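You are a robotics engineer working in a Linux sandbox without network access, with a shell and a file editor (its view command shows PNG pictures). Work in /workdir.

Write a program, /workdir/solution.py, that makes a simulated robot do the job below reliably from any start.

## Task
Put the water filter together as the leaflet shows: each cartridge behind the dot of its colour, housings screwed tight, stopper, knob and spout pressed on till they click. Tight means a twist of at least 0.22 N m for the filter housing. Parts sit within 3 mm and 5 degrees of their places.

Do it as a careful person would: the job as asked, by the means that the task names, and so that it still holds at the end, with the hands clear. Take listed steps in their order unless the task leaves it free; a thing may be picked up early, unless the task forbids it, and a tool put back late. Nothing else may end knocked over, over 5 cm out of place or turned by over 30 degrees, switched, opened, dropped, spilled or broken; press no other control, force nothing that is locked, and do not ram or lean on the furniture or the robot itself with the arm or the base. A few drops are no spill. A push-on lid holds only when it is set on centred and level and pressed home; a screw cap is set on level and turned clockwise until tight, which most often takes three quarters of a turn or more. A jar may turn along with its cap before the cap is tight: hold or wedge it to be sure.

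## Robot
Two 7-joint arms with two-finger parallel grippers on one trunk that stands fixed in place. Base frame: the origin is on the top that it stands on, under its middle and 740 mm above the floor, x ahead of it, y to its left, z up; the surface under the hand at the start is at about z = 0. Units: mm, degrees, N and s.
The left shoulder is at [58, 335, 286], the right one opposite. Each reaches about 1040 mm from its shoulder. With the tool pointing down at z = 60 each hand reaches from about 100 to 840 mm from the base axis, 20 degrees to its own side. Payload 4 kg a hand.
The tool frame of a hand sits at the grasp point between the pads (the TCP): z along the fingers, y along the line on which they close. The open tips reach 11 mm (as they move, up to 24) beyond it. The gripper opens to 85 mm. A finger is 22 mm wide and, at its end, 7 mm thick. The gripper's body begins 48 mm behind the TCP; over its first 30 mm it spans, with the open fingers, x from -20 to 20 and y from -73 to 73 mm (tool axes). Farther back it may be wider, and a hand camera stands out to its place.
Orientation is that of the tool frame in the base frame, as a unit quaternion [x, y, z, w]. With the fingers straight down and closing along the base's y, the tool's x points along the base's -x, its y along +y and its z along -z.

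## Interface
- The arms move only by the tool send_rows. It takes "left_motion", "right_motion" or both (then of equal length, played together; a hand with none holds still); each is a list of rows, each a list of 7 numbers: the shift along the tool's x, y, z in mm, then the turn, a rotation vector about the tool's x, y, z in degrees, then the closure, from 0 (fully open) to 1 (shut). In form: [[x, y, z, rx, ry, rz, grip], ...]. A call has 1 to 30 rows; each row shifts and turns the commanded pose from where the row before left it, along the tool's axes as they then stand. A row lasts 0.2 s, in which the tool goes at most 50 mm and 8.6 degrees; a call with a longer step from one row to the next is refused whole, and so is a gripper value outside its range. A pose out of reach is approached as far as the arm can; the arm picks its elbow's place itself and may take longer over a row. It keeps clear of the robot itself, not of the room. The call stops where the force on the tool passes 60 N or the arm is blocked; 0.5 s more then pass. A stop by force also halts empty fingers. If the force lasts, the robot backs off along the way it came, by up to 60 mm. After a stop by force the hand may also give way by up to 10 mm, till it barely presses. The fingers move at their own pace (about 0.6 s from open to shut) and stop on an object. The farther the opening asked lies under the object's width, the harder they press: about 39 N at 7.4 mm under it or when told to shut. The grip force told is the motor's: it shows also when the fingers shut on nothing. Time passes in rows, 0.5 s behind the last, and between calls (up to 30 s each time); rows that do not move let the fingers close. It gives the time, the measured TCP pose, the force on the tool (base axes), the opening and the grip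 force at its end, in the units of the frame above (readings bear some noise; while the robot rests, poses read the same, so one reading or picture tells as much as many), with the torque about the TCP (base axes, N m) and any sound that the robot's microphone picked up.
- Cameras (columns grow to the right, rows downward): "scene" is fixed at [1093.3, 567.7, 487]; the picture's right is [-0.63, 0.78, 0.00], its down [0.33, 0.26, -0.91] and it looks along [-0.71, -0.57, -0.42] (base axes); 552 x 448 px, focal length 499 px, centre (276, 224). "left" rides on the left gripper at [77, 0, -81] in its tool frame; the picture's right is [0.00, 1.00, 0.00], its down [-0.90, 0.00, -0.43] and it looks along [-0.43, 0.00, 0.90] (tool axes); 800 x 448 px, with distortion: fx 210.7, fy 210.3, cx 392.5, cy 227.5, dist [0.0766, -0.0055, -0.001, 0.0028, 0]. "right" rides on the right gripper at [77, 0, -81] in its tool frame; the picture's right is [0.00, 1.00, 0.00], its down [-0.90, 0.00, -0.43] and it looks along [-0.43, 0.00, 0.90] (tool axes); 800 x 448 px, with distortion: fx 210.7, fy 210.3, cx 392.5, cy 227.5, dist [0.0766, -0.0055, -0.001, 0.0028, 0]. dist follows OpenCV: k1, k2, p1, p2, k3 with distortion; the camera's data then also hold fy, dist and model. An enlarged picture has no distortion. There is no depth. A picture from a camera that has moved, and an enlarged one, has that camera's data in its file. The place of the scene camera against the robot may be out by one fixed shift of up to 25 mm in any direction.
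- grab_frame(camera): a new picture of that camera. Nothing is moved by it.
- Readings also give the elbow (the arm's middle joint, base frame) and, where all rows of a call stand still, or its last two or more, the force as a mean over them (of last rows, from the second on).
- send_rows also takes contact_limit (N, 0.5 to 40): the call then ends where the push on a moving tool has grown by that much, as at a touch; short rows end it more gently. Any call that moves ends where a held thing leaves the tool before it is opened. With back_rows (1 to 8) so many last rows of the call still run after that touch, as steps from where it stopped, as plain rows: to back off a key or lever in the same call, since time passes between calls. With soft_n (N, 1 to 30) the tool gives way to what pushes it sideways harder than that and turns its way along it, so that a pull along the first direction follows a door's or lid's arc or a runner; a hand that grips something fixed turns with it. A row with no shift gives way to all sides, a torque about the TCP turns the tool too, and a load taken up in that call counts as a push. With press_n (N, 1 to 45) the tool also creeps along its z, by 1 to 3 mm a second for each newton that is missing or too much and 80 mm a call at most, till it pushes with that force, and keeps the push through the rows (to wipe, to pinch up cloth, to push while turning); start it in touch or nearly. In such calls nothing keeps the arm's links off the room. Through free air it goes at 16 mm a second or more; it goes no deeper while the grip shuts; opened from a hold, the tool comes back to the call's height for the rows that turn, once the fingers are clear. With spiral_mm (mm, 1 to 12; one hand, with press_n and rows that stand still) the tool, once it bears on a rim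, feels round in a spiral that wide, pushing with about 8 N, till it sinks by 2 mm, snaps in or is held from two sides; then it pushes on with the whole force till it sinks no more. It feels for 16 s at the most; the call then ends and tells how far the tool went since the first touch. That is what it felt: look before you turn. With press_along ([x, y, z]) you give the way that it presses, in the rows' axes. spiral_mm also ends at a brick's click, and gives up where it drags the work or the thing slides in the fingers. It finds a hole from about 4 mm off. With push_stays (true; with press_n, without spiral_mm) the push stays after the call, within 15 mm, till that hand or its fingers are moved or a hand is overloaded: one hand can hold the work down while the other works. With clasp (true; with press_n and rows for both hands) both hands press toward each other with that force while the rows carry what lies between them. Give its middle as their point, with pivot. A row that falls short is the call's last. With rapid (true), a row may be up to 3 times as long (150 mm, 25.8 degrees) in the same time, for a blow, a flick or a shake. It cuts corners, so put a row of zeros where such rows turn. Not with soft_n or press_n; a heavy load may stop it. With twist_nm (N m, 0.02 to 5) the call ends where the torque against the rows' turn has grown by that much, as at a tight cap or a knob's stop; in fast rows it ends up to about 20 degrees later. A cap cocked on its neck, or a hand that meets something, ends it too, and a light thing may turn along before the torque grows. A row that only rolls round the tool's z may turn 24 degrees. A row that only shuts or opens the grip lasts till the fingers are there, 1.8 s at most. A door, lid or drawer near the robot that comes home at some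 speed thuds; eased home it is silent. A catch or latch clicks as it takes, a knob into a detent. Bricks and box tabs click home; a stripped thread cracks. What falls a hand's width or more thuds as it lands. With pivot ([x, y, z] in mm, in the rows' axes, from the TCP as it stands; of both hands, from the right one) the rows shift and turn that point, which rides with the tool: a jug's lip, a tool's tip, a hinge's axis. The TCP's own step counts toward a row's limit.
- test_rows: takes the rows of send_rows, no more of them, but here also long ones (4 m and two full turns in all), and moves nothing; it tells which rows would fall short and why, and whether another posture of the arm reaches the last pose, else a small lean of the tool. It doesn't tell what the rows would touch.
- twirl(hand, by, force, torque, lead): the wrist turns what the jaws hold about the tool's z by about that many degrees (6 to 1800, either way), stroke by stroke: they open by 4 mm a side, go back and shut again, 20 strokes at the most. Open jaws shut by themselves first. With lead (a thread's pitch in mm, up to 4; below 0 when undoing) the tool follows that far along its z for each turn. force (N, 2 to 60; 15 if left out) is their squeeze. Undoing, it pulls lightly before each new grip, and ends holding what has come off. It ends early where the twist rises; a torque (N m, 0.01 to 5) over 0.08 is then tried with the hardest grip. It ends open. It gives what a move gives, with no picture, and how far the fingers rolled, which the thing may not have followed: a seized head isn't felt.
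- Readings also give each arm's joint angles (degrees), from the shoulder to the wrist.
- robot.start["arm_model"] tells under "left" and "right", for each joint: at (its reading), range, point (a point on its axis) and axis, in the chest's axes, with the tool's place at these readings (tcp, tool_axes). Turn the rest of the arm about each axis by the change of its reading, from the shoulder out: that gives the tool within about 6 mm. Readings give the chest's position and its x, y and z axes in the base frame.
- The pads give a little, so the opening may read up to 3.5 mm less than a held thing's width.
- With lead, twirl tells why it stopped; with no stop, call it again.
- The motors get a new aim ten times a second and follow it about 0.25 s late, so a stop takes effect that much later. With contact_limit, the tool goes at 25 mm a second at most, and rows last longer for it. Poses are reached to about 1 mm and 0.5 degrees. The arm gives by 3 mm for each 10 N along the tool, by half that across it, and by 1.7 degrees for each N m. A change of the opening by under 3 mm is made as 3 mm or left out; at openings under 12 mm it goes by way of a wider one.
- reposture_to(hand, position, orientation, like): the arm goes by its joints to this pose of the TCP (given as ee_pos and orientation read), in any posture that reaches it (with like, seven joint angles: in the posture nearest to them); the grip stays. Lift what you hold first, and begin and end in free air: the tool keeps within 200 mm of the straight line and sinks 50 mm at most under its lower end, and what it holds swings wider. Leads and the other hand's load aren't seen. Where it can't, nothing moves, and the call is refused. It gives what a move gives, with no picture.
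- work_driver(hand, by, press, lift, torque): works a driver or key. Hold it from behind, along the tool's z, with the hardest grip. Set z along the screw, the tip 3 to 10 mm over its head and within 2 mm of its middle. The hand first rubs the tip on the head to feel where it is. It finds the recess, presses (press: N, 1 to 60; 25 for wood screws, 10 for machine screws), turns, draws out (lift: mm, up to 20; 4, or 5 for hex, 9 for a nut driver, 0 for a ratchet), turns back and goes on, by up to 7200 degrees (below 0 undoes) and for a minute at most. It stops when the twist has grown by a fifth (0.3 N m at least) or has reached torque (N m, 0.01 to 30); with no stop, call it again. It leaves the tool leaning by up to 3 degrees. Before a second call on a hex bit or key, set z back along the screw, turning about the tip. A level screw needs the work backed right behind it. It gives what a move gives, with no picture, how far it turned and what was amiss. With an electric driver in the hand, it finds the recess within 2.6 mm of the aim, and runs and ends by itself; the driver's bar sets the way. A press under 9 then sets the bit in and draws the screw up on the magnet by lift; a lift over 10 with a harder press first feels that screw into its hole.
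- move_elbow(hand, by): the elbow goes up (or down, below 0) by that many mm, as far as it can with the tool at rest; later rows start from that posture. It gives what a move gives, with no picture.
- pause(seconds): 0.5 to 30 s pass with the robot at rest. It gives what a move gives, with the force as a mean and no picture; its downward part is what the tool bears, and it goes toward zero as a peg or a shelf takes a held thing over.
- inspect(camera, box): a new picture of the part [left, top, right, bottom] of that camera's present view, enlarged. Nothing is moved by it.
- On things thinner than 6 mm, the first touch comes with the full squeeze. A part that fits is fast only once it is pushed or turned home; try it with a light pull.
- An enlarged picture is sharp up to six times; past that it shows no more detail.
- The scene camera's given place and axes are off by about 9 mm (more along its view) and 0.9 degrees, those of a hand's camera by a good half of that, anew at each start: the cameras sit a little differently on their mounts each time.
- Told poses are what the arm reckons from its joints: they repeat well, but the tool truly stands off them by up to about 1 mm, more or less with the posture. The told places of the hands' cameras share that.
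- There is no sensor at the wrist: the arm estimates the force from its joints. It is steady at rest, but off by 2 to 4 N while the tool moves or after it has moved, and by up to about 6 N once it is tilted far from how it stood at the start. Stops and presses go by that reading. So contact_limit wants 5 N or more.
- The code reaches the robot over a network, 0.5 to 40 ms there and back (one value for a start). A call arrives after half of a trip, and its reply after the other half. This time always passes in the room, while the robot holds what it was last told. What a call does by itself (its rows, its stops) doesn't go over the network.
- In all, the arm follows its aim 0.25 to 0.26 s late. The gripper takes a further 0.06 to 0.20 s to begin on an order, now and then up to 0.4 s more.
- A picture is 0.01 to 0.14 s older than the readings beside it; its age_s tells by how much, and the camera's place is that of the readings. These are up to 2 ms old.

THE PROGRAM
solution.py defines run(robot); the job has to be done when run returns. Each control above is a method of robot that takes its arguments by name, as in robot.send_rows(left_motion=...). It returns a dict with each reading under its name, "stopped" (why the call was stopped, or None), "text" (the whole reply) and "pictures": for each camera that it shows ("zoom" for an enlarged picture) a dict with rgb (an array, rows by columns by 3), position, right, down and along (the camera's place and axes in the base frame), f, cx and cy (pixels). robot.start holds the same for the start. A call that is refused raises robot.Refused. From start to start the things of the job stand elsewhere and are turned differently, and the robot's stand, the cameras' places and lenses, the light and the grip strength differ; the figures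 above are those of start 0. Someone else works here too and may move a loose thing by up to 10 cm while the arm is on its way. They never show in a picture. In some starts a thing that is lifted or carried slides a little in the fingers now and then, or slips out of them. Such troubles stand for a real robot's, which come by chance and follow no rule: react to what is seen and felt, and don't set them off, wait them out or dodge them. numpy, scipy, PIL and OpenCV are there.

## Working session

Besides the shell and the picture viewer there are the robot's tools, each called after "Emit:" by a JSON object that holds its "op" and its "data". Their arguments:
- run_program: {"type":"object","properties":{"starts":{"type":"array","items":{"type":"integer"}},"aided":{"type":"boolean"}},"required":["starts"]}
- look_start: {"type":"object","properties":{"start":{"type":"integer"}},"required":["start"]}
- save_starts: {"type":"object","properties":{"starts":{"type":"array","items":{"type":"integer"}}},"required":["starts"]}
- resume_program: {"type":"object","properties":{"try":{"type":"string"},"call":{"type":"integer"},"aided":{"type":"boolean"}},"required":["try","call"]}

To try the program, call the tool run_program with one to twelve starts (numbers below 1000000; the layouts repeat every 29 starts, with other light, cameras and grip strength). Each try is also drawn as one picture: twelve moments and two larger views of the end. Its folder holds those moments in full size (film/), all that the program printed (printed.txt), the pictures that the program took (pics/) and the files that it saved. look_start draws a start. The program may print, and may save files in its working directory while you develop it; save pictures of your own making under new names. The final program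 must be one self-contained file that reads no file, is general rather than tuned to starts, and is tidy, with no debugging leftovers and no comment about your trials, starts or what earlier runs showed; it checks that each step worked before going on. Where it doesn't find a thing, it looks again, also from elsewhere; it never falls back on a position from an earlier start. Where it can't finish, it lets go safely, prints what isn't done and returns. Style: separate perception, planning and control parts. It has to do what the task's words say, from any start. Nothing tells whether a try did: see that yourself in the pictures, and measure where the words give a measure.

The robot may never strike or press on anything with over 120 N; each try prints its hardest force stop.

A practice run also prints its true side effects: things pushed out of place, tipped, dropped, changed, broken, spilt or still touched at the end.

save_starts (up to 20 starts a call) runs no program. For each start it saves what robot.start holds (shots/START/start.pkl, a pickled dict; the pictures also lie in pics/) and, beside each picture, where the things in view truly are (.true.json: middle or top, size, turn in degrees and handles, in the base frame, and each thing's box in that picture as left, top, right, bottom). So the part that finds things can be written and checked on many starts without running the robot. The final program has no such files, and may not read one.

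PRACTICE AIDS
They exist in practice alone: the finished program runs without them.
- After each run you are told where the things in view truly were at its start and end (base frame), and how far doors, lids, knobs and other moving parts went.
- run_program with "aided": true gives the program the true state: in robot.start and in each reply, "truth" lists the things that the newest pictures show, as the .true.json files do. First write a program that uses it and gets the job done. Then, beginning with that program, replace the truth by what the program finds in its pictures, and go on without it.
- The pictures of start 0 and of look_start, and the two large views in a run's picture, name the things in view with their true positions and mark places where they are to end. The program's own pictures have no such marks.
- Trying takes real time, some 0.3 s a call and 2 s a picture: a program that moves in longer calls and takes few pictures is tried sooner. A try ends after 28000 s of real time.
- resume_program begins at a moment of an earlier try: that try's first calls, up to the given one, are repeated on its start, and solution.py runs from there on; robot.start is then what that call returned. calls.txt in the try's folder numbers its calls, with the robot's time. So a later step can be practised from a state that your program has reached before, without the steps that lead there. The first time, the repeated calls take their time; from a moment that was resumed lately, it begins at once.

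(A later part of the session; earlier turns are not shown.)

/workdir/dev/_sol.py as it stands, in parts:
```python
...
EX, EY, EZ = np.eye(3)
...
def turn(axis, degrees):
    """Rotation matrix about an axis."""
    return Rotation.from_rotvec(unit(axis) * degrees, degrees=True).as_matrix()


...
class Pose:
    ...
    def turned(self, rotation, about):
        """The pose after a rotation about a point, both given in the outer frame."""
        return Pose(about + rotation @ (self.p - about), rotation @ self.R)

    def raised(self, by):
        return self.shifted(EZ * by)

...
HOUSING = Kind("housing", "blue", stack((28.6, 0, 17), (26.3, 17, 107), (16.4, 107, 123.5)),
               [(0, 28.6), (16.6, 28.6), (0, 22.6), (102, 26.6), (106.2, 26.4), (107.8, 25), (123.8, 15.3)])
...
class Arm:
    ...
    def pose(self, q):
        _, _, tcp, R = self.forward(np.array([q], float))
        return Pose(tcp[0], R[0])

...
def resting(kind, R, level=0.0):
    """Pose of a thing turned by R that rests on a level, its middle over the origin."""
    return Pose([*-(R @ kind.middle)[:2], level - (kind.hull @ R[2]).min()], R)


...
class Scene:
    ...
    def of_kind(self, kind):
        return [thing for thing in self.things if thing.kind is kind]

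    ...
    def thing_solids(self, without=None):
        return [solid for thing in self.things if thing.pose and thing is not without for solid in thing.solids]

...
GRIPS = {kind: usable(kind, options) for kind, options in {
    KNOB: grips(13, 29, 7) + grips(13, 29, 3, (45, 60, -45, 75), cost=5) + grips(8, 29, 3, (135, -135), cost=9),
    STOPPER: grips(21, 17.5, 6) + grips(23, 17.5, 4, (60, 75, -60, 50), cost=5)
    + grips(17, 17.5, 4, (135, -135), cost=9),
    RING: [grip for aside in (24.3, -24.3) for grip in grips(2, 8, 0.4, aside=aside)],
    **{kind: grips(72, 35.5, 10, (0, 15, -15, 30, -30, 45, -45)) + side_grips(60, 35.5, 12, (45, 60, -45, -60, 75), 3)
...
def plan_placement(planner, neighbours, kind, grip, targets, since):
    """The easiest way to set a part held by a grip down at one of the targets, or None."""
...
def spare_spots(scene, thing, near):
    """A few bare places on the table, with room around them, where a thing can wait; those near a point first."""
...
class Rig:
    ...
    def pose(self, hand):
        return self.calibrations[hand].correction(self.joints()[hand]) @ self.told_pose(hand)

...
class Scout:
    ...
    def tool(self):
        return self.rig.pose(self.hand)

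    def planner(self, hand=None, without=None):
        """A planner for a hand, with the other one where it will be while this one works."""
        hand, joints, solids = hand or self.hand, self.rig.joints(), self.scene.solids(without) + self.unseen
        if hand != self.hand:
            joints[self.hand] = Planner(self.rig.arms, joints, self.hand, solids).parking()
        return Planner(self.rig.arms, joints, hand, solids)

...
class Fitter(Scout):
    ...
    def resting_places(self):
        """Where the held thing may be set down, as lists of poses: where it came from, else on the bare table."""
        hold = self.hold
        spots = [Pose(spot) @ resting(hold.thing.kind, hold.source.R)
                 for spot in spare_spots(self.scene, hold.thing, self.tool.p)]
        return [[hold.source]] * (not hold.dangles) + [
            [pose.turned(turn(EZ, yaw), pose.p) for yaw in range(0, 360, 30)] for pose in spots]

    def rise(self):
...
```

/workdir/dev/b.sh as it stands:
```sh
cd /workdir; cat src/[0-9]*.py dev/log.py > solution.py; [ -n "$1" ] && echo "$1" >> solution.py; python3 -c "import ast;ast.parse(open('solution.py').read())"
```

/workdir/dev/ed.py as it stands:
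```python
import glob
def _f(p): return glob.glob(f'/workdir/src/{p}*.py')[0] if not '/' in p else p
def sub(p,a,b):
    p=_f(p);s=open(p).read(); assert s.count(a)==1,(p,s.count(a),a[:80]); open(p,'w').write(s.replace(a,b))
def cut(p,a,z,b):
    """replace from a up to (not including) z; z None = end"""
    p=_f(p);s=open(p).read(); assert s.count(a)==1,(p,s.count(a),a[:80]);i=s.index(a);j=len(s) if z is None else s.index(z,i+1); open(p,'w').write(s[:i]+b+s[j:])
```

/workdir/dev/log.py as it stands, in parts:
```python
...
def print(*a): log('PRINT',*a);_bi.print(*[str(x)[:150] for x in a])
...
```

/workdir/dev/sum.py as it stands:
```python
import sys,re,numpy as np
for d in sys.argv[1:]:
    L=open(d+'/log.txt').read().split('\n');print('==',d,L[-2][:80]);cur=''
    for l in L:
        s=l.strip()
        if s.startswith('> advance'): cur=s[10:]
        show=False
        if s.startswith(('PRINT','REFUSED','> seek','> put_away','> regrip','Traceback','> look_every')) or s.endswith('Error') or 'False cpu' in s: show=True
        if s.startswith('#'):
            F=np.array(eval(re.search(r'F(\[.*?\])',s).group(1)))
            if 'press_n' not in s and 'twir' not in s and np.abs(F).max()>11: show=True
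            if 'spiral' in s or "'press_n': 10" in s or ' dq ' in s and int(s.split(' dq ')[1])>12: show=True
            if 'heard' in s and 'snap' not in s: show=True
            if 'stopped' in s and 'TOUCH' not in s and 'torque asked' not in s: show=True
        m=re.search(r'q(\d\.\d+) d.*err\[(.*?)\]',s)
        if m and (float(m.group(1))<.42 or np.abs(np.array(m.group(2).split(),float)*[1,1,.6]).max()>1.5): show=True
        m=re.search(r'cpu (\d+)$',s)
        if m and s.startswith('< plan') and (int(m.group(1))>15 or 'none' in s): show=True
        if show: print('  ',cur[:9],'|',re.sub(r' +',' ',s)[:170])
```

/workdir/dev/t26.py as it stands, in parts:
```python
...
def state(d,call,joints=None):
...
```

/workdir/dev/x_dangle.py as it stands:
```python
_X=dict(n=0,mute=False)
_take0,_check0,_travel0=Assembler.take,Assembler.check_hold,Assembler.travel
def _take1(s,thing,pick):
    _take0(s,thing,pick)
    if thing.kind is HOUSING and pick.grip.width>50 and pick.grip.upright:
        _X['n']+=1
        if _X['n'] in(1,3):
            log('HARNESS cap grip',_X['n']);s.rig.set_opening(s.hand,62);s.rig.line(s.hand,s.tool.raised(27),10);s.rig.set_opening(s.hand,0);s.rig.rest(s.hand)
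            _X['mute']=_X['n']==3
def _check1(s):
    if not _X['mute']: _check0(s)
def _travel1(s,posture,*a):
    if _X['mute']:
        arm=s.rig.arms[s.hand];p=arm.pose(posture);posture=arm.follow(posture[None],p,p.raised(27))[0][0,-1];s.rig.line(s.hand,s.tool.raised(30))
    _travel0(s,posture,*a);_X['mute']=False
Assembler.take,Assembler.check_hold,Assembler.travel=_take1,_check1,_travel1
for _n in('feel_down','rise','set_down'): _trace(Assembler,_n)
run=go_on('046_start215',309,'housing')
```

```bash
cd /workdir && sed -n 1,139p src/31_world.py
```

```text
# ======================================================================
# Planning: obstacles, postures and routes
# ======================================================================

FREE_AIR = 24.0


class Planner:
    """Finds clear postures and routes for one arm among solids, the other arm standing still."""

    def __init__(self, arms, joints, hand, solids):
        self.arm, self.now, self.solids = arms[hand], joints[hand], solids
        other = other_hand(hand)
        points, _, tcp, R = (v[0] for v in arms[other].forward(joints[other][None]))
        self.robot = [rod(arm.shoulder * [1, 1, 0], arm.shoulder + 55 * EZ, 56) for arm in arms.values()]
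        self.stranger = [self.robot[HANDS.index(other)], rod(points[1], points[3], 66), rod(points[3], points[5], 62),
                         Solid(Pose(points[3]), (62, 62, 62)), Solid(Pose(points[5]), (55, 55, 55)),
                         Solid(Pose(tcp, R) @ Pose([28, 0, -140]), (80, 76, 166))]

    def hand_clearance(self, poses, spheres):
        """Room around the hand, and what it holds, at each tool pose."""
        centres = np.stack([pose.apply(spheres[:, :3]) for pose in poses])
        return np.minimum(clearance(self.solids, centres, spheres[:, 3]),
                          clearance(self.robot + self.stranger, centres, spheres[:, 3]) - 12)

    def link_clearance(self, q):
        """Room around the arm's links, less what their rough shapes may be off by."""
        points, _, tcp, R = self.arm.forward(q)
        shoulder, elbow, wrist = points[:, 1], points[:, 3], points[:, 5]
        flange = tcp - 200 * R[..., 2]
        centres = np.stack([shoulder + s * (elbow - shoulder) for s in (0.3, 0.45, 0.6, 0.75, 0.88, 1)]
                           + [elbow + s * (wrist - elbow) for s in (0.2, 0.4, 0.6, 0.8, 1)]
                           + [wrist + s * (flange - wrist) for s in (0.5, 1)], 1)
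        radii = np.array([52, 50, 50, 52, 58, 64, 56, 50, 46, 48, 56, 50, 46], float)
        least = clearance(self.solids + self.stranger, centres, radii)
        return np.minimum(least, clearance(self.robot, centres[:, 8:], radii[8:])) - 10

    def clearance(self, q, spheres):
        _, _, tcp, R = self.arm.forward(q)
        centres = tcp[:, None] + spheres[:, :3] @ R.transpose(0, 2, 1)
        return np.minimum.reduce([self.link_clearance(q) + 12, clearance(self.solids, centres, spheres[:, 3]),
                                  clearance(self.robot + self.stranger, centres, spheres[:, 3]) - 12])

    def effort(self, q, since):
        """About the seconds it takes to go from one posture to others."""
        change = np.abs(q - since)
        return change[..., :6].max(-1) / 20 + change[..., 6] / 100

    def posture(self, poses, since=None, margin=6.0):
        """Best (cost, posture) at the first pose from which straight moves lead through the rest."""
        q = self.arm.postures(poses[0])
        if not len(q):
            return None
        since = self.now if since is None else since
        near, error = self.arm.settle(since[None], poses[0].p, poses[0].R, rounds=12)
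        q = np.vstack([q, near[error < 1]])
        path, fine = q[:, None], np.ones(len(q), bool)
        for start, end in zip(poses, poses[1:]):
            more, keeps_up = self.arm.follow(path[:, -1], start, end)
            path, fine = np.concatenate([path, more], 1), fine & keeps_up
        limits = self.arm.margin(path).min(1)
        fine &= limits > margin
        if not fine.any():
            return None
        path, limits = path[fine], limits[fine]
        room = self.link_clearance(path.reshape(-1, 7)).reshape(path.shape[:2]).min(1)
        elbow = self.arm.forward(path[:, 0])[0][:, 3, 2]
        cost = (self.effort(path[:, 0], since) + np.maximum(25 - limits, 0) / 3 + np.maximum(35 - room, 0) / 4
                + (710 - elbow) / 60 + np.maximum(15 - np.abs(path[..., 5]).min(1), 0) / 3)
        cost[room < 4] = np.inf
        best = cost.argmin()
        return (cost[best], path[best, 0]) if np.isfinite(cost[best]) else None

    def sweep(self, a, b):
        """Postures along a move by the joints, close enough to test for collisions."""
        change = np.abs(b - a)
        steps = int(max(change[:4].max() / 1.2, change[4:6].max() / 2.5, change[6] / 8)) + 2
        return np.linspace(a, b, steps)

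    def waypoints(self, ends):
        """Postures that tend to lie on the way between two: lifted, drawn back, or folded high over the shoulder."""
        nodes = []
        for q in ends:
            pose = self.arm.pose(q)
            outward = unit(pose.p * [1, 1, 0])
            nodes += [q, np.array([q[0], 12, 0, 75, 0, 93, q[6]]), np.array([q[0], 12, 0, 15, 0, 85, q[6]])]
            for shift in (EZ * 50, EZ * 110, EZ * 160, EZ * 220, -pose.z * 70, (outward + EZ) * 90):
                path, keeps_up = self.arm.follow(q[None], pose, pose.shifted(shift))
                nodes += list(path[keeps_up, -1])
        return np.array([[*q[:6], roll] for q in nodes for roll in ends[:, 6]])

    def reachable(self, q, start):
        """Which postures the robot would take when asked: not at a limit, not with the tool staying where it is."""
        stays = np.linalg.norm(self.arm.forward(q)[2] - self.arm.pose(start).p, axis=1) < 15
        return (self.arm.margin(q) > 4) & ~(stays & (np.abs(q - start)[:, :6].max(1) > 8))

    def route(self, goal, spheres, start=None, patience=1):
        """Postures that lead to the goal by clear joint moves, or None; `patience` scales how long it is sought."""
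        ends = np.array([self.now if start is None else start, goal])
        least = self.clearance(ends, spheres).min() - 2
        for need in sorted({min(22.0, least), min(11.0, least)}, reverse=True):
            chance, nodes, blocked, passed = np.random.default_rng(0), ends, set(), set()
            for spread in (0, *(15, 40) * (patience if need <= 11 else 1), None):
                path = self.search(nodes, spheres, need, blocked, passed)
                if path:
                    return path
                if spread is not None:
                    fresh = chance.normal(chance.choice(nodes, 50), spread) if spread else self.waypoints(ends)
                    clear = self.reachable(fresh, ends[0]) & (self.clearance(fresh, spheres) >= need)
                    nodes = np.vstack([nodes, fresh[clear]])
        return None

    def search(self, nodes, spheres, need, blocked, passed):
        """Shortest way from node 0 to node 1, low if the hand is laden; moves are tested once they lie on it."""
        cost = self.effort(nodes[:, None], nodes) + 0.8
        if len(spheres) > len(hand_spheres(0)):
            cost += self.arm.forward(nodes)[2][:, 2].clip(200) / 60 - 3
        for edge in blocked:
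            cost[edge] = cost[edge[::-1]] = np.inf
        for _ in range(80):
            _, before = dijkstra(cost, indices=0, return_predecessors=True)
            if before[1] < 0:
                return None
            way = [1]
            while way[0] != 0:
                way.insert(0, before[way[0]])
            for edge in zip(way, way[1:]):
                if edge not in passed:
                    sweep = self.sweep(*nodes[list(edge)])
                    if any(self.clearance(part, spheres).min() < need for part in (sweep[::6], sweep)):
                        blocked.add(edge)
                        cost[edge] = cost[edge[::-1]] = np.inf
                        break
                    passed.add(edge)
            else:
                return list(nodes[way[1:]])
        return None
```

```bash
cd /workdir && cat > dev/t63.py <<'E'
import sys;sys.path.insert(0,'dev')
from t26 import *
np.set_printoptions(precision=0,suppress=True)
A=state('046_start215',340);A.hand='right';A.rig.state['right_joint angles']=[32,47,17,37,-13,96,-22];A.rig.state['left_joint angles']=[0,-25,0,50,0,105,100]
t=next(t for t in A.scene.of_kind(HOUSING) if not t.mounted);g=GRIPS[HOUSING][0];P=A.planner('right',t)
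print('source',t.pose.p,bool(plan_placement(P,A.scene.thing_solids(t),HOUSING,g,[t.pose.raised(40)],P.now)))
for near in (np.array([615,-49,290.]),t.pose.p):
    print('near',near,[(s[:2],bool(plan_placement(P,A.scene.thing_solids(t),HOUSING,g,[Pose(s+40*EZ,turn(EZ,y)) for y in range(0,360,30)],P.now))) for s in spare_spots(A.scene,t,near)])
E
python3 dev/t63.py
```

```text
source [228.  35.  -0.] True
near [615. -49. 290.] [(array([ 820., -104.]), False), (array([850., -14.]), False), (array([ 910., -104.]), False), (array([910.,  76.]), False), (array([940., -13.]), False)]
near [228.  35.  -0.] [(array([130., 165.]), True), (array([160.,  75.]), True), (array([130., 255.]), False), (array([160., -15.]), True), (array([250., 106.]), True)]
```

```bash
cd /workdir && python3 - <<'E'
import sys;sys.path.insert(0,'dev')
from ed import *
sub('42','''        """Where the held thing may be set down, as lists of poses: where it came from, else on the bare table."""
        hold = self.hold
        spots = [Pose(spot) @ resting(hold.thing.kind, hold.source.R)
                 for spot in spare_spots(self.scene, hold.thing, self.tool.p)]
        return [[hold.source]] * (not hold.dangles) + [
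            [pose.turned(turn(EZ, yaw), pose.p) for yaw in range(0, 360, 30)] for pose in spots]
''','''        """Where the held thing may be set down, as lists of poses: where it came from, else on the table nearby."""
        thing, source = self.hold.thing, self.hold.source
        spots = [Pose(spot) @ resting(thing.kind, source.R) for spot in spare_spots(self.scene, thing, source.p)]
        return [[source]] + [[pose.turned(turn(EZ, yaw), pose.p) for yaw in range(0, 360, 30)] for pose in spots]
''')
E
sh dev/b.sh "$(cat dev/x_dangle.py)"; awk 'length>120' src/*.py
```

```text
(no output)
```

Emit:
{"op": "resume_program", "data": {"try": "046_start215", "call": 309}}

```text
start 215: the program ran to its end; ended at 945 s after 168 calls; force stops 0; side effects: none; picture: runs/049_start215/film.png
truly, at the start (base frame, mm): sealing ring middle [719.0, 155.0, 19.0], turned -174.0 degrees; white cartridge middle [749.0, -56.0, 44.0], turned 154.0 degrees; sealing ring middle [641.0, 147.0, 19.0], turned -174.0 degrees; black cartridge middle [738.0, -150.0, 44.0], turned -41.0 degrees; sealing ring middle [563.0, 139.0, 19.0], turned -174.0 degrees; orange cartridge middle [881.0, -33.0, 44.0], turned -159.0 degrees; filter housing middle [322.0, 73.0, 62.0], turned -163.0 degrees; filter housing middle [248.0, -107.0, 62.0], turned 171.0 degrees; filter housing middle [228.0, 34.0, 62.0], turned -177.0 degrees; filter spout middle [332.0, 155.0, 19.0], turned 39.0 degrees; drain stopper middle [443.0, 194.0, 25.0], turned -163.0 degrees; tap knob middle [443.0, 87.0, 11.0], turned 36.0 degrees; filter leaflet middle [438.0, -273.0, 133.0], turned -178.0 degrees; small block middle [409.0, 183.0, 11.0], turned -163.0 degrees; ribbed board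 middle [641.0, 147.0, 9.0], turned -174.0 degrees
truly, at the end (base frame, mm): sealing ring middle [435.0, -50.0, 32.0], turned 173.0 degrees; white cartridge middle [615.0, -50.0, 88.0], turned 155.0 degrees; sealing ring middle [525.0, -49.0, 32.0], turned 159.0 degrees; black cartridge middle [526.0, -50.0, 88.0], turned -56.0 degrees; sealing ring middle [615.0, -51.0, 32.0], turned 164.0 degrees; orange cartridge middle [435.0, -50.0, 88.0], turned 111.0 degrees; filter housing middle [435.0, -50.0, 96.0], turned 179.0 degrees; filter housing middle [615.0, -50.0, 96.0], turned 137.0 degrees; filter housing middle [525.0, -50.0, 96.0], turned 133.0 degrees; filter spout middle [332.0, 155.0, 19.0], turned 39.0 degrees; drain stopper middle [570.0, 8.0, 34.0], turned 167.0 degrees; tap knob middle [365.0, 1.0, 41.0], turned 36.0 degrees
housing behind the white dot: the housing has slid to the fingertips
housing behind the white dot: the housing has slid to the fingertips
open: []
```

```bash
cd /workdir && grep -c thud runs/049_start215/log.txt; awk '/HARNESS cap grip 3/{f=34} f>0{print; f--}' runs/049_start215/log.txt | tail -20 | sed 's/  */ /g' | cut -c1-150; cp -r src bak/src_09; sh dev/b.sh; tail -1 solution.py | cut -c1-80
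```

```text
0
PRINT housing behind the white dot: the housing has slid to the fingertips
> put_away
 > rise
 #398 667s send r [615.3, -49.2, 298.9] F[-0.3, 0.7, 0.1] w33.6 {'contact_limit': 15} 
 > set_down
 > carry
 #399 669s repo r [255.0, 20.3, 405.0] F[0.6, 1.3, -0.5] w33.6 [61, 12, 0, 75, 0, 93, -82] 
 #400 672s repo r [248.2, -106.2, 183.9] F[-0.5, 1.3, 1.0] w33.6 [61, 8, 12, 124, -2, 48, -77] dq 5
 #401 673s send r [246.4, -105.8, 224.7] F[-0.6, 1.7, 0.8] w33.6 
 > feel_down
 #402 680s send r [247.1, -105.8, 163.9] F[-0.2, 1.8, 1.2] w33.6 {'contact_limit': 8.0} 
 #403 684s send r [247.4, -106.1, 131.0] F[-0.8, 1.2, 1.6] w33.6 {'contact_limit': 8.0} stopped in row 20 (right hand): TOUCH 
 > let_go
 #404 685s send r [247.3, -106.1, 131.0] F[-0.6, 1.4, 1.0] w62.4 
 #405 686s send r [247.4, -106.1, 142.7] F[-0.4, 1.7, 0.2] w62.4 
 #406 688s send r [246.8, -105.9, 201.6] F[0.8, 0.7, 0.6] w62.4 
 > back_off
 #407 691s send r [246.5, -105.9, 271.3] F[-0.4, 1.6, 0.5] w62.4 {'contact_limit': 20} 
STATE 407
> advance housing behind the black dot
    return run
```

Emit:
{"op": "run_program", "data": {"starts": [219,220,221,222,223,224,225]}}

```text
start 219: the program ran to its end; ended at 998 s after 512 calls; force stops 0; side effects: none; picture: runs/050_start219/film.png
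truly, at the start (base frame, mm): sealing ring middle [715.0, 132.0, 19.0], turned 177.0 degrees; white cartridge middle [686.0, 44.0, 44.0], turned 154.0 degrees; sealing ring middle [637.0, 136.0, 19.0], turned 177.0 degrees; black cartridge middle [655.0, -124.0, 44.0], turned 155.0 degrees; sealing ring middle [559.0, 141.0, 19.0], turned 177.0 degrees; orange cartridge middle [755.0, 30.0, 44.0], turned -148.0 degrees; filter housing middle [339.0, 104.0, 62.0], turned -164.0 degrees; filter housing middle [228.0, -59.0, 62.0], turned 174.0 degrees; filter housing middle [123.0, -69.0, 62.0], turned -174.0 degrees; filter spout middle [334.0, 201.0, 11.0], turned -174.0 degrees; drain stopper middle [462.0, 222.0, 25.0], turned -164.0 degrees; tap knob middle [428.0, 121.0, 11.0], turned 175.0 degrees; filter leaflet middle [368.0, -247.0, 133.0], turned 170.0 degrees; small block middle [428.0, 212.0, 11.0], turned -165.0 degrees; ribbed board middle [637.0, 136.0, 9.0], turned 177.0 degrees
truly, at the end (base frame, mm): sealing ring middle [385.0, -49.0, 32.0], turned 165.0 degrees; white cartridge middle [565.0, -51.0, 88.0], turned 137.0 degrees; sealing ring middle [476.0, -50.0, 32.0], turned 164.0 degrees; black cartridge middle [475.0, -50.0, 88.0], turned 125.0 degrees; sealing ring middle [565.0, -50.0, 32.0], turned 165.0 degrees; orange cartridge middle [386.0, -50.0, 88.0], turned 136.0 degrees; filter housing middle [565.0, -50.0, 96.0], turned -150.0 degrees; filter housing middle [475.0, -50.0, 96.0], turned -161.0 degrees; filter housing middle [385.0, -50.0, 96.0], turned -134.0 degrees; filter spout middle [298.0, -63.0, 81.0], turned -180.0 degrees; drain stopper middle [520.0, 8.0, 34.0], turned -164.0 degrees; tap knob middle [315.0,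 1.0, 41.0], turned 175.0 degrees
The filter is put together.

start 220: the program ran to its end; ended at 1373 s after 667 calls; force stops 0; side effects: none; picture: runs/050_start220/film.png
truly, at the start (base frame, mm): sealing ring middle [390.0, 407.0, 19.0], turned -142.0 degrees; white cartridge middle [488.0, 344.0, 44.0], turned -126.0 degrees; sealing ring middle [328.0, 359.0, 19.0], turned -142.0 degrees; black cartridge middle [563.0, 264.0, 44.0], turned -113.0 degrees; sealing ring middle [266.0, 311.0, 19.0], turned -142.0 degrees; orange cartridge middle [507.0, 431.0, 44.0], turned 177.0 degrees; filter housing middle [115.0, -13.0, 62.0], turned -142.0 degrees; filter housing middle [239.0, -78.0, 62.0], turned -143.0 degrees; filter housing middle [91.0, -119.0, 62.0], turned -158.0 degrees; filter spout middle [114.0, 100.0, 73.0], turned -118.0 degrees; drain stopper middle [155.0, 177.0, 25.0], turned -118.0 degrees; tap knob middle [344.0, 238.0, 11.0], turned 11.0 degrees; filter leaflet middle [456.0, -142.0, 133.0], turned -145.0 degrees; ribbed board middle [328.0, 359.0, 9.0], turned -142.0 degrees; small block middle [139.0, 146.0, 11.0], turned -118.0 degrees
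truly, at the end (base frame, mm): white cartridge middle [471.0, 188.0, 88.0], turned -156.0 degrees; sealing ring middle [470.0, 187.0, 32.0], turned -155.0 degrees; black cartridge middle [406.0, 124.0, 88.0], turned -143.0 degrees; sealing ring middle [407.0, 123.0, 32.0], turned -158.0 degrees; orange cartridge middle [343.0, 61.0, 88.0], turned 102.0 degrees; filter housing middle [343.0, 60.0, 96.0], turned 71.0 degrees; filter housing middle [470.0, 187.0, 96.0], turned -58.0 degrees; filter housing middle [407.0, 124.0, 96.0], turned -87.0 degrees; filter spout middle [290.0, -10.0, 81.0], turned -136.0 degrees; drain stopper middle [397.0, 197.0, 34.0], turned -149.0 degrees; tap knob middle [257.0, 47.0, 41.0], turned 11.0 degrees
housing behind the black dot: the housing slipped out of the fingers
housing behind the orange dot: the housing had to be pushed
housing behind the orange dot: the housing is a little off where it was
spout: the spout is a little off where it was
spout: the spout is not fast yet
spout: the spout is not where it was
The filter is put together.

start 221: the program ran to its end; ended at 955 s after 500 calls; force stops 0; side effects: none; picture: runs/050_start221/film.png
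truly, at the start (base frame, mm): sealing ring middle [759.0, 165.0, 19.0], turned -162.0 degrees; white cartridge middle [717.0, 14.0, 44.0], turned 84.0 degrees; sealing ring middle [685.0, 141.0, 19.0], turned -162.0 degrees; black cartridge middle [758.0, -68.0, 44.0], turned 42.0 degrees; sealing ring middle [611.0, 116.0, 19.0], turned -162.0 degrees; orange cartridge middle [855.0, 46.0, 44.0], turned 0.0 degrees; filter housing middle [262.0, 16.0, 27.0], turned 134.0 degrees; filter housing middle [250.0, -92.0, 27.0], turned -74.0 degrees; filter housing middle [147.0, -92.0, 62.0], turned 152.0 degrees; filter spout middle [317.0, 152.0, 73.0], turned 169.0 degrees; drain stopper middle [402.0, 136.0, 25.0], turned 169.0 degrees; tap knob middle [464.0, 109.0, 11.0], turned -180.0 degrees; filter leaflet middle [463.0, -315.0, 133.0], turned -180.0 degrees; small block middle [368.0, 143.0, 11.0], turned 169.0 degrees; ribbed board middle [685.0, 141.0, 9.0], turned -162.0 degrees
truly, at the end (base frame, mm): sealing ring middle [436.0, -50.0, 32.0], turned 168.0 degrees; white cartridge middle [615.0, -51.0, 88.0], turned 83.0 degrees; sealing ring middle [525.0, -50.0, 32.0], turned 165.0 degrees; black cartridge middle [525.0, -50.0, 88.0], turned 27.0 degrees; sealing ring middle [616.0, -51.0, 32.0], turned -166.0 degrees; orange cartridge middle [434.0, -50.0, 88.0], turned -116.0 degrees; filter housing middle [435.0, -50.0, 96.0], turned -125.0 degrees; filter housing middle [525.0, -50.0, 96.0], turned -64.0 degrees; filter housing middle [615.0, -50.0, 96.0], turned -45.0 degrees; filter spout middle [348.0, -63.0, 81.0], turned -180.0 degrees; drain stopper middle [570.0, 8.0, 34.0], turned 137.0 degrees; tap knob middle [365.0, 1.0, 41.0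], turned -180.0 degrees
The filter is put together.

start 222: the program ran to its end; ended at 872 s after 464 calls; force stops 0; side effects: none; picture: runs/050_start222/film.png
truly, at the start (base frame, mm): sealing ring middle [440.0, 383.0, 19.0], turned -160.0 degrees; white cartridge middle [542.0, 278.0, 44.0], turned -160.0 degrees; sealing ring middle [367.0, 357.0, 19.0], turned -160.0 degrees; black cartridge middle [585.0, 205.0, 44.0], turned -158.0 degrees; sealing ring middle [293.0, 331.0, 19.0], turned -160.0 degrees; orange cartridge middle [604.0, 386.0, 44.0], turned 40.0 degrees; filter housing middle [109.0, -36.0, 62.0], turned -149.0 degrees; filter housing middle [270.0, -77.0, 62.0], turned -132.0 degrees; filter housing middle [95.0, -200.0, 27.0], turned -30.0 degrees; filter spout middle [123.0, 116.0, 73.0], turned -169.0 degrees; drain stopper middle [209.0, 132.0, 25.0], turned -169.0 degrees; tap knob middle [277.0, 168.0, 11.0], turned -132.0 degrees; filter leaflet middle [470.0, -156.0, 133.0], turned -139.0 degrees; ribbed board middle [367.0, 357.0, 9.0], turned -160.0 degrees; small block middle [174.0, 126.0, 11.0], turned -169.0 degrees
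truly, at the end (base frame, mm): white cartridge middle [470.0, 188.0, 88.0], turned -175.0 degrees; sealing ring middle [343.0, 60.0, 32.0], turned 136.0 degrees; black cartridge middle [407.0, 123.0, 88.0], turned -173.0 degrees; sealing ring middle [406.0, 123.0, 32.0], turned 179.0 degrees; orange cartridge middle [342.0, 60.0, 88.0], turned -20.0 degrees; filter housing middle [407.0, 124.0, 96.0], turned -78.0 degrees; filter housing middle [470.0, 187.0, 96.0], turned -48.0 degrees; filter housing middle [343.0, 60.0, 96.0], turned 75.0 degrees; filter spout middle [291.0, -11.0, 81.0], turned -134.0 degrees; drain stopper middle [397.0, 197.0, 34.0], turned 174.0 degrees; tap knob middle [257.0, 47.0, 41.0], turned -132.0 degrees
The filter is put together.

start 223: the program ran to its end; ended at 1078 s after 535 calls; force stops 0; side effects: none; picture: runs/050_start223/film.png
truly, at the start (base frame, mm): sealing ring middle [740.0, 136.0, 19.0], turned 170.0 degrees; white cartridge middle [733.0, -3.0, 44.0], turned 166.0 degrees; sealing ring middle [663.0, 150.0, 19.0], turned 170.0 degrees; black cartridge middle [764.0, -76.0, 44.0], turned 166.0 degrees; sealing ring middle [586.0, 163.0, 19.0], turned 170.0 degrees; orange cartridge middle [801.0, 22.0, 44.0], turned -139.0 degrees; filter housing middle [223.0, 48.0, 27.0], turned 164.0 degrees; filter housing middle [256.0, -81.0, 62.0], turned -165.0 degrees; filter housing middle [170.0, -24.0, 62.0], turned 172.0 degrees; filter spout middle [328.0, 155.0, 73.0], turned 154.0 degrees; drain stopper middle [406.0, 116.0, 25.0], turned 154.0 degrees; tap knob middle [509.0, 141.0, 11.0], turned -1.0 degrees; filter leaflet middle [455.0, -276.0, 133.0], turned -167.0 degrees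; small block middle [375.0, 132.0, 11.0], turned 154.0 degrees; ribbed board middle [663.0, 150.0, 9.0], turned 170.0 degrees
truly, at the end (base frame, mm): sealing ring middle [435.0, -50.0, 32.0], turned 141.0 degrees; white cartridge middle [615.0, -51.0, 88.0], turned 151.0 degrees; sealing ring middle [615.0, -51.0, 32.0], turned 176.0 degrees; black cartridge middle [525.0, -51.0, 88.0], turned 136.0 degrees; sealing ring middle [524.0, -51.0, 32.0], turned 142.0 degrees; orange cartridge middle [435.0, -50.0, 88.0], turned 132.0 degrees; filter housing middle [435.0, -50.0, 96.0], turned -65.0 degrees; filter housing middle [615.0, -50.0, 96.0], turned 159.0 degrees; filter housing middle [525.0, -50.0, 96.0], turned 107.0 degrees; filter spout middle [348.0, -63.0, 81.0], turned 180.0 degrees; drain stopper middle [570.0, 8.0, 34.0], turned 124.0 degrees; tap knob middle [365.0, 1.0, 41.0], turned -1.0 degrees
housing behind the orange dot: the housing slipped out of the fingers
housing behind the orange dot: the housing has slid to the fingertips
The filter is put together.

start 224: the program ran to its end; ended at 1159 s after 552 calls; force stops 0; side effects: none; picture: runs/050_start224/film.png
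truly, at the start (base frame, mm): sealing ring middle [444.0, 413.0, 19.0], turned -145.0 degrees; white cartridge middle [537.0, 321.0, 44.0], turned 124.0 degrees; sealing ring middle [381.0, 368.0, 19.0], turned -145.0 degrees; black cartridge middle [619.0, 260.0, 44.0], turned -145.0 degrees; sealing ring middle [317.0, 323.0, 19.0], turned -145.0 degrees; orange cartridge middle [637.0, 338.0, 44.0], turned -94.0 degrees; filter housing middle [109.0, 20.0, 62.0], turned -107.0 degrees; filter housing middle [157.0, -50.0, 28.0], turned 179.0 degrees; filter housing middle [80.0, -165.0, 27.0], turned -46.0 degrees; filter spout middle [130.0, 160.0, 73.0], turned -148.0 degrees; drain stopper middle [203.0, 207.0, 25.0], turned -148.0 degrees; tap knob middle [296.0, 232.0, 11.0], turned -16.0 degrees; filter leaflet middle [527.0, -108.0, 133.0], turned -141.0 degrees; ribbed board middle [381.0, 368.0, 9.0], turned -145.0 degrees; small block middle [174.0, 188.0, 11.0], turned -148.0 degrees
truly, at the end (base frame, mm): sealing ring middle [342.0, 60.0, 32.0], turned 118.0 degrees; white cartridge middle [471.0, 187.0, 88.0], turned 95.0 degrees; black cartridge middle [407.0, 124.0, 88.0], turned -174.0 degrees; sealing ring middle [406.0, 123.0, 32.0], turned -163.0 degrees; orange cartridge middle [343.0, 60.0, 88.0], turned -139.0 degrees; filter housing middle [470.0, 187.0, 96.0], turned -51.0 degrees; filter housing middle [343.0, 60.0, 96.0], turned -32.0 degrees; filter housing middle [407.0, 124.0, 96.0], turned 101.0 degrees; filter spout middle [291.0, -11.0, 81.0], turned -135.0 degrees; drain stopper middle [397.0, 197.0, 34.0], turned -163.0 degrees; tap knob middle [257.0, 47.0, 41.0], turned -61.0 degrees
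knob: the knob is not where it was
The filter is put together.

start 225: the program ran to its end; ended at 927 s after 475 calls; force stops 0; side effects: none; picture: runs/050_start225/film.png
truly, at the start (base frame, mm): sealing ring middle [153.0, 158.0, 19.0], turned -88.0 degrees; white cartridge middle [344.0, 186.0, 44.0], turned -105.0 degrees; sealing ring middle [156.0, 80.0, 19.0], turned -88.0 degrees; black cartridge middle [397.0, 119.0, 44.0], turned -105.0 degrees; sealing ring middle [159.0, 3.0, 19.0], turned -88.0 degrees; orange cartridge middle [238.0, 206.0, 44.0], turned -93.0 degrees; filter housing middle [196.0, -374.0, 62.0], turned -126.0 degrees; filter housing middle [319.0, -354.0, 62.0], turned -86.0 degrees; filter housing middle [320.0, -532.0, 27.0], turned 174.0 degrees; filter spout middle [88.0, -214.0, 73.0], turned -116.0 degrees; drain stopper middle [127.0, -136.0, 25.0], turned -116.0 degrees; tap knob middle [210.0, -150.0, 11.0], turned -85.0 degrees; filter leaflet middle [572.0, -113.0, 133.0], turned -101.0 degrees
truly, at the end (base frame, mm): sealing ring middle [349.0, -164.0, 32.0], turned 165.0 degrees; white cartridge middle [350.0, 14.0, 88.0], turned -120.0 degrees; black cartridge middle [350.0, -75.0, 88.0], turned -121.0 degrees; orange cartridge middle [350.0, -166.0, 88.0], turned -138.0 degrees; filter housing middle [350.0, -75.0, 96.0], turned 20.0 degrees; filter housing middle [350.0, 15.0, 96.0], turned -28.0 degrees; filter housing middle [350.0, -165.0, 96.0], turned -94.0 degrees; filter spout middle [363.0, -252.0, 81.0], turned -91.0 degrees; drain stopper middle [292.0, -30.0, 34.0], turned -71.0 degrees; tap knob middle [299.0, -235.0, 41.0], turned -70.0 degrees
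The filter is put together.
```

```bash
cd /workdir && python3 dev/sum.py runs/050_start2* | grep -v "plan none" | cut -c1-190 | head -90; for r in runs/050_start2*; do echo $r $(grep -c "torque asked" $r/log.txt) $(grep -c "snap" $r/log.txt); done
```

```text
== runs/050_start219 END cpu 124
   orange ca | #305 480s send l [389.6, -44.2, 130.6] F[-3.7, -1.0, 9.1] w34.7 {'press_n': 10, 'soft_n': 3}
   spout | > regrip spout right
   spout | > regrip spout right
   spout | > put_away
   spout | PRINT The filter is put together.
== runs/050_start220 END cpu 255
   knob | #80 189s send r [257.3, 47.2, 62.8] F[0.1, -3.0, 11.4] w28.8 {'press_n': 10, 'soft_n': 3}
   housing b | #356 596s send l [114.9, -13.4, 186.7] F[-0.8, 0.1, -1.1] w0.0 stopped in row 4 (left hand): the held thing left the tool
   housing b | PRINT housing behind the black dot: the housing slipped out of the fingers
   housing b | > put_away
   housing b | > seek housing
   housing b | PRINT housing behind the orange dot: the housing had to be pushed
   housing b | > put_away
   housing b | > seek housing
   housing b | > regrip housing right
   housing b | REFUSED reposture_to it found no way there; nothing moved
   housing b | > regrip housing left
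   housing b | PRINT housing behind the orange dot: the housing is a little off where it was
   housing b | > put_away
   spout | PRINT spout: the spout is a little off where it was
   spout | > put_away
   spout | #587 1184s send r [302.0, 1.3, 129.8] F[-1.6, -3.2, 10.6] w10.1 {'press_n': 10, 'soft_n': 3}
   spout | #588 1201s send r [304.2, 6.9, 128.2] F[-4.6, -0.9, 5.9] w10.1 {'press_n': 10, 'spiral_mm': 5} {'the right tool went since the first touch': [2.2, 5.5, -1.6]}
   spout | #595 1209s send r [307.6, 7.6, 127.7] F[-2.2, -3.1, 10.8] w10.1 {'press_n': 10, 'soft_n': 3}
   spout | #596 1226s send r [311.8, 3.9, 126.3] F[-0.8, 1.9, 7.0] w10.1 {'press_n': 10, 'spiral_mm': 5} {'the right tool went since the first touch': [4.1, -3.7, -1.4]}
   spout | #603 1233s send r [308.0, 7.8, 125.6] F[-1.7, -3.8, 10.8] w10.1 {'press_n': 10, 'soft_n': 3}
   spout | #604 1241s send r [310.6, 7.1, 116.7] F[-0.4, -1.3, 1.9] w10.1 {'press_n': 10, 'spiral_mm': 5} stopped in row 3 (right hand): it sank and bears again, or is held from two
   spout | < press_home False cpu 0
   spout | PRINT spout: the spout is not fast yet
   spout | > put_away
   spout | PRINT spout: the spout is not where it was
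   spout | > put_away
   spout | > seek spout
   spout | > put_away
   spout | PRINT The filter is put together.
== runs/050_start221 END cpu 131
   orange ca | REFUSED reposture_to it found no way there; nothing moved
   housing b | > regrip housing right
   housing b | > regrip housing right
   housing b | REFUSED reposture_to it found no way there; nothing moved
   spout | > put_away
   spout | PRINT The filter is put together.
== runs/050_start222 END cpu 108
   housing b | > regrip housing left
   housing b | REFUSED reposture_to it found no way there; nothing moved
   spout | > put_away
   spout | PRINT The filter is put together.
== runs/050_start223 END cpu 146
   orange ca | #299 458s send l [438.5, -45.1, 150.2] F[-2.2, 1.5, 9.5] w33.8 {'press_n': 10, 'soft_n': 3}
   orange ca | #300 464s send l [439.4, -40.6, 135.6] F[0.5, -0.2, -2.1] w33.8 {'press_n': 10, 'spiral_mm': 5} stopped in row 3 (left hand): it sank and bears again, or is held from two
   housing b | > regrip housing right
   housing b | #386 717s repo r [179.1, 62.9, 112.2] F[1.3, -4.2, 1.4] w0.0 stopped (right hand): the held thing left the tool {'stopped (right hand)': 'the held thing left the tool; th
   housing b | PRINT housing behind the orange dot: the housing slipped out of the fingers
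   housing b | > put_away
   housing b | > seek housing
   housing b | > regrip housing right
   housing b | PRINT housing behind the orange dot: the housing has slid to the fingertips
   housing b | > put_away
   housing b | #427 833s send r [242.3, 63.0, 76.7] F[2.8, -3.3, 11.8] w16.9 {'contact_limit': 8.0} stopped in row 23 (right hand): TOUCH
   housing b | > seek housing
   housing b | > regrip housing right
   spout | > put_away
   spout | PRINT The filter is put together.
== runs/050_start224 END cpu 249
   knob | PRINT knob: the knob is not where it was
   knob | > put_away
   knob | > seek knob
   knob | > look_everywhere
   housing b | > regrip housing right
   housing b | REFUSED reposture_to it found no way there; nothing moved
   housing b | > regrip housing left
   spout | > put_away
   spout | PRINT The filter is put together.
== runs/050_start225 END cpu 119
   housing b | > regrip housing right
   spout | > put_away
   spout | PRINT The filter is put together.
runs/050_start219 3 3
runs/050_start220 3 3
runs/050_start221 3 3
runs/050_start222 3 3
runs/050_start223 3 3
runs/050_start224 3 3
runs/050_start225 3 3
```

```bash
cd /workdir && n=$(grep -n "spout is a little off" runs/050_start220/log.txt | head -1 | cut -d: -f1); tail -n +$((n-8)) runs/050_start220/log.txt | grep -v "< plan none\|> plan\|guesses\|STATE" | sed 's/  */ /g' | cut -c1-175 | head -105
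```

```text
 #557 1146s repo l [429.5, 180.6, 511.4] F[-1.3, -0.6, 0.0] w48.8 [5, -2, -23, 75, 9, 86, 63] 
 #558 1148s repo l [253.0, 328.1, 753.1] F[-1.9, 0.8, 0.6] w48.8 [0, -25, 0, 50, 0, 105, 63] 
 > take spout
 #559 1149s send r [252.0, -328.3, 752.6] F[2.9, 1.0, 1.6] w25.9 
 #560 1153s repo r [395.7, -47.6, 504.4] F[1.4, -0.5, 1.8] w25.9 [31, 2, -14, 73, 8, 82, -92] dq 6
 #561 1157s repo r [123.2, 115.4, 183.4] F[0.5, -0.5, -0.6] w25.9 [62, 29, -29, 96, 16, 59, -34] 
 #562 1158s send r [123.4, 115.6, 183.8] F[0.5, -0.5, -0.6] w25.9 
 fit107 spout v1 q0.62 d[ 3.4 10.7 -0.1] r[-0. -0.1 -2.6] 
PRINT spout: the spout is a little off where it was
> put_away
 > back_off
> advance spout
 < plan right cost 7 gripcost 6 z[0.0, 0.0, -1.0] open 19 in[-0.1 -0. 70. ] lift[ 0. 0. 40.] q[ 63. 30. -28. 94. 16. 60. -36.] to [303.7 1.5 20. ] cpu 0
 > take spout
 #565 1159s send r [123.4, 115.6, 183.7] F[0.6, -0.8, -0.7] w18.7 
 #566 1160s repo r [126.2, 126.4, 183.7] F[-0.8, -2.4, -0.6] w18.7 [63, 30, -28, 94, 16, 60, -36] 
 #567 1160s send r [126.4, 126.1, 183.7] F[-0.8, -2.4, -0.4] w18.7 
 fit108 spout v1 q0.65 d[0.4 0.6 0.1] r[ 0. -0.2 -0.2] 
 #570 1162s send r [126.3, 126.2, 183.8] F[0.2, -0.9, -1.8] w18.7 
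 #571 1164s send r [125.0, 126.6, 137.9] F[-0.5, -0.7, 1.5] w18.7 {'contact_limit': 8.0} 
 #572 1166s send r [125.8, 126.6, 122.5] F[0.1, -0.3, 0.6] w18.7 {'contact_limit': 8.0} 
 #573 1167s send r [125.9, 126.0, 114.7] F[-0.6, -2.1, 1.1] w18.7 {'contact_limit': 8.0} 
 fit109 spout v1 q0.68 d[ 0.7 0.8 -0. ] r[0.1 0. 0.4] 
 fit110 spout v2 q0.65 d[-0. 0.2 0.1] r[ 0. -0.1 -0.3] 
 #575 1169s send r [126.0, 126.2, 115.2] F[0.5, -1.1, 0.6] w10.1 
 #576 1170s send r [126.0, 126.2, 115.1] F[0.7, -1.0, 0.5] w10.1 
 > lift
 #577 1172s send r [125.8, 126.4, 129.2] F[-0.2, -0.2, -3.6] w10.1 {'contact_limit': 8.0} 
 #578 1173s send r [125.7, 126.0, 155.0] F[0.1, -1.7, -4.0] w10.1 
 < lift True cpu 0
 > carry
 #579 1175s repo r [304.0, 1.5, 213.0] F[-0.6, -0.1, -1.4] w10.1 [38, 21, -21, 100, 9, 60, -37] 
 #580 1177s repo r [303.2, 1.3, 162.9] F[0.7, -0.5, 0.8] w10.1 [39, 25, -20, 105, 11, 52, -19] 
 #581 1177s send r [302.2, 1.2, 163.9] F[0.8, -0.1, -0.9] w10.1 
 > lower
 fit111 spout v1 q0.53 d[-0. -0. -0.2] r[-0. 0. 0.] 
 fit112 spout v1 q0.53 d[-0. -0. -0.9] r[-0. 0. 0.] 
 #583 1178s send r [302.2, 1.4, 164.6] F[-0.2, -1.2, -0.7] w10.1 
 #584 1180s send r [302.1, 1.7, 154.1] F[-0.5, -1.6, 0.9] w10.1 {'contact_limit': 8.0} 
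 #585 1181s send r [301.4, 0.8, 140.7] F[0.2, -1.0, 0.2] w10.1 {'contact_limit': 8.0} 
 #586 1183s send r [301.9, 1.1, 129.8] F[-0.6, -1.2, 1.5] w10.1 {'contact_limit': 8.0} stopped in row 9 (right hand): TOUCH 
 #587 1184s send r [302.0, 1.3, 129.8] F[-1.6, -3.2, 10.6] w10.1 {'press_n': 10, 'soft_n': 3} 
 #588 1201s send r [304.2, 6.9, 128.2] F[-4.6, -0.9, 5.9] w10.1 {'press_n': 10, 'spiral_mm': 5} {'the right tool went since the first touch': [2.2, 5.5, -1.6]} 
 #589 1202s send r [305.0, 6.2, 161.9] F[-0.6, -1.1, -1.7] w10.1 
 fit113 spout v1 q0.46 d[0. 0. 0.3] r[ 0. 0. -0.] 
 fit114 spout v1 q0.48 d[-0. 0. -6.6] r[ 0. 0. -0.] 
 fit115 spout v1 q0.69 d[ 1.3 -0.1 2.3] r[-0.6 8.4 0. ] 
 #591 1204s send r [308.0, 7.8, 159.7] F[-2.0, -1.6, -1.9] w10.1 
 #592 1204s send r [307.1, 7.5, 150.5] F[-0.8, -2.4, -0.5] w10.1 {'contact_limit': 8.0} 
 #593 1206s send r [307.5, 7.8, 136.7] F[-0.6, -1.2, -0.6] w10.1 {'contact_limit': 8.0} 
 #594 1208s send r [307.4, 7.1, 127.7] F[-0.8, -1.7, 0.0] w10.1 {'contact_limit': 8.0} stopped in row 8 (right hand): TOUCH 
 #595 1209s send r [307.6, 7.6, 127.7] F[-2.2, -3.1, 10.8] w10.1 {'press_n': 10, 'soft_n': 3} 
 #596 1226s send r [311.8, 3.9, 126.3] F[-0.8, 1.9, 7.0] w10.1 {'press_n': 10, 'spiral_mm': 5} {'the right tool went since the first touch': [4.1, -3.7, -1.4]} 
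 #597 1227s send r [312.1, 1.3, 157.2] F[0.0, -2.0, -3.1] w10.1 
 fit116 spout v1 q0.47 d[-0. -0. -2.1] r[ 0. -0. -0.] 
 fit117 spout v1 q0.46 d[-0. -0. -2.2] r[ 0. -0. -0.] 
 fit118 spout v1 q0.67 d[-2.6 -0.2 1.6] r[-0.1 3.6 0. ] 
 #599 1228s send r [308.3, 7.9, 157.3] F[0.7, -3.2, -2.7] w10.1 
 #600 1229s send r [307.6, 8.3, 148.9] F[-0.2, -2.7, -0.5] w10.1 {'contact_limit': 8.0} 
 #601 1230s send r [308.0, 7.1, 133.9] F[-0.4, -2.3, -1.6] w10.1 {'contact_limit': 8.0} 
 #602 1232s send r [307.8, 7.4, 125.6] F[-0.6, -2.1, -0.3] w10.1 {'contact_limit': 8.0} stopped in row 8 (right hand): TOUCH 
 #603 1233s send r [308.0, 7.8, 125.6] F[-1.7, -3.8, 10.8] w10.1 {'press_n': 10, 'soft_n': 3} 
 #604 1241s send r [310.6, 7.1, 116.7] F[-0.4, -1.3, 1.9] w10.1 {'press_n': 10, 'spiral_mm': 5} stopped in row 3 (right hand): it sank and bears again, or is held from two sid
 > press_home
 #605 1242s send r [310.9, 9.1, 115.4] F[-1.1, -1.0, 16.6] w10.1 {'press_n': 18, 'soft_n': 3} 
 #606 1243s send r [311.5, 8.9, 114.7] F[-1.7, -2.3, 24.5] w10.1 {'press_n': 24, 'soft_n': 3} 
 #607 1244s send r [311.9, 9.4, 111.2] F[-1.3, -2.2, 24.8] w10.1 {'press_n': 30, 'soft_n': 3} 
 #608 1246s send r [311.9, 9.7, 101.4] F[-0.2, -1.6, 24.6] w10.1 {'press_n': 37, 'soft_n': 3} 
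 #609 1247s send r [312.0, 9.7, 86.1] F[-0.8, -2.3, 24.0] w10.1 {'press_n': 45, 'soft_n': 3} 
 < press_home False cpu 0
 > let_go
 #610 1249s send r [312.0, 9.4, 86.5] F[0.5, -1.7, -0.2] w18.7 
 #611 1250s send r [309.7, 6.6, 87.1] F[-1.1, -2.2, -3.2] w18.7 
 #612 1251s send r [312.5, 9.6, 156.8] F[-1.1, -1.9, -2.5] w18.7 
 > sits_home spout spout
 fit119 spout v1 q0.47 d[0. 0. 0.3] r[ 0.1 0.1 -1.4] 
 < sits_home True cpu 0
PRINT spout: the spout is not fast yet
> put_away
 > back_off
 #614 1253s send r [316.6, 13.0, 186.2] F[-0.4, -1.7, -2.3] w18.7 {'contact_limit': 20} 
> advance spout
 < plan right cost 13 gripcost 8 z[0.0, 0.0, -1.0] open 26 in[-0. -0. 70.] lift[ 0. 0. 40.] q[ 16. 33. -57. 102. 31. 63. 142.] to [303.7 1.5 20. ] cpu 0
 > take spout
 #615 1254s send r [316.9, 13.5, 186.4] F[-0.3, -2.7, -1.9] w25.6 
 #616 1256s repo r [316.6, 13.5, 236.6] F[-0.9, -1.5, -2.8] w25.6 [39, 29, -20, 84, 6, 79, -15] 
 #617 1264s repo r [303.8, 2.0, 193.0] F[-0.9, -0.9, 0.4] w25.6 [16, 33, -57, 102, 31, 63, 142] 
 #618 1265s send r [303.7, 2.0, 193.0] F[-1.1, -0.8, 0.3] w25.6 
 fit120 spout v1 q0.45 d[-0.4 -0.1 -0.2] r[-0. -0.1 1.6] 
PRINT spout: the spout is not where it was
> put_away
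 > back_off
 #621 1269s send r [303.8, 1.9, 263.0] F[-0.3, -1.4, -1.5] w25.6 {'contact_limit': 20} 
> advance spout
 > seek spout
 #622 1271s repo r [246.8, -48.0, 224.7] F[-0.1, -0.8, -0.9] w25.6 [14, 16, -52, 111, 15, 60, 147] 
 #623 1272s send r [246.5, -47.5, 224.4] F[0.7, -0.4, -0.1] w85.1 
 #625 1280s repo r [310.3, 65.2, 224.5] F[-1.6, -1.6, -0.5] w85.1 [39, 29, -29, 88, 14, 67, 10] 
 #626 1280s send r [310.3, 65.1, 224.5] F[-1.6, -1.7, -0.6] w85.1 
 truth []
 #628 1311s repo r [307.4, 42.1, 251.6] F[-1.4, -0.9, -0.8] w85.1 [37, 24, -28, 89, 12, 69, 13] 
 #629 1312s send r [307.4, 42.5, 251.0] F[-1.1, -0.5, -0.1] w85.1 
 #631 1318s repo r [336.0, -34.2, 250.8] F[-0.6, -1.2, -1.2] w85.1 [18, 21, -39, 97, 14, 67, -101] 
 #632 1319s send r [336.0, -34.2, 250.7] F[-0.9, -1.1, -1.0] w85.1 
 fit121 spout v2 q0.62 d[0.9 0.2 0.1] r[ 0.1 0.2 -0.9] 
```

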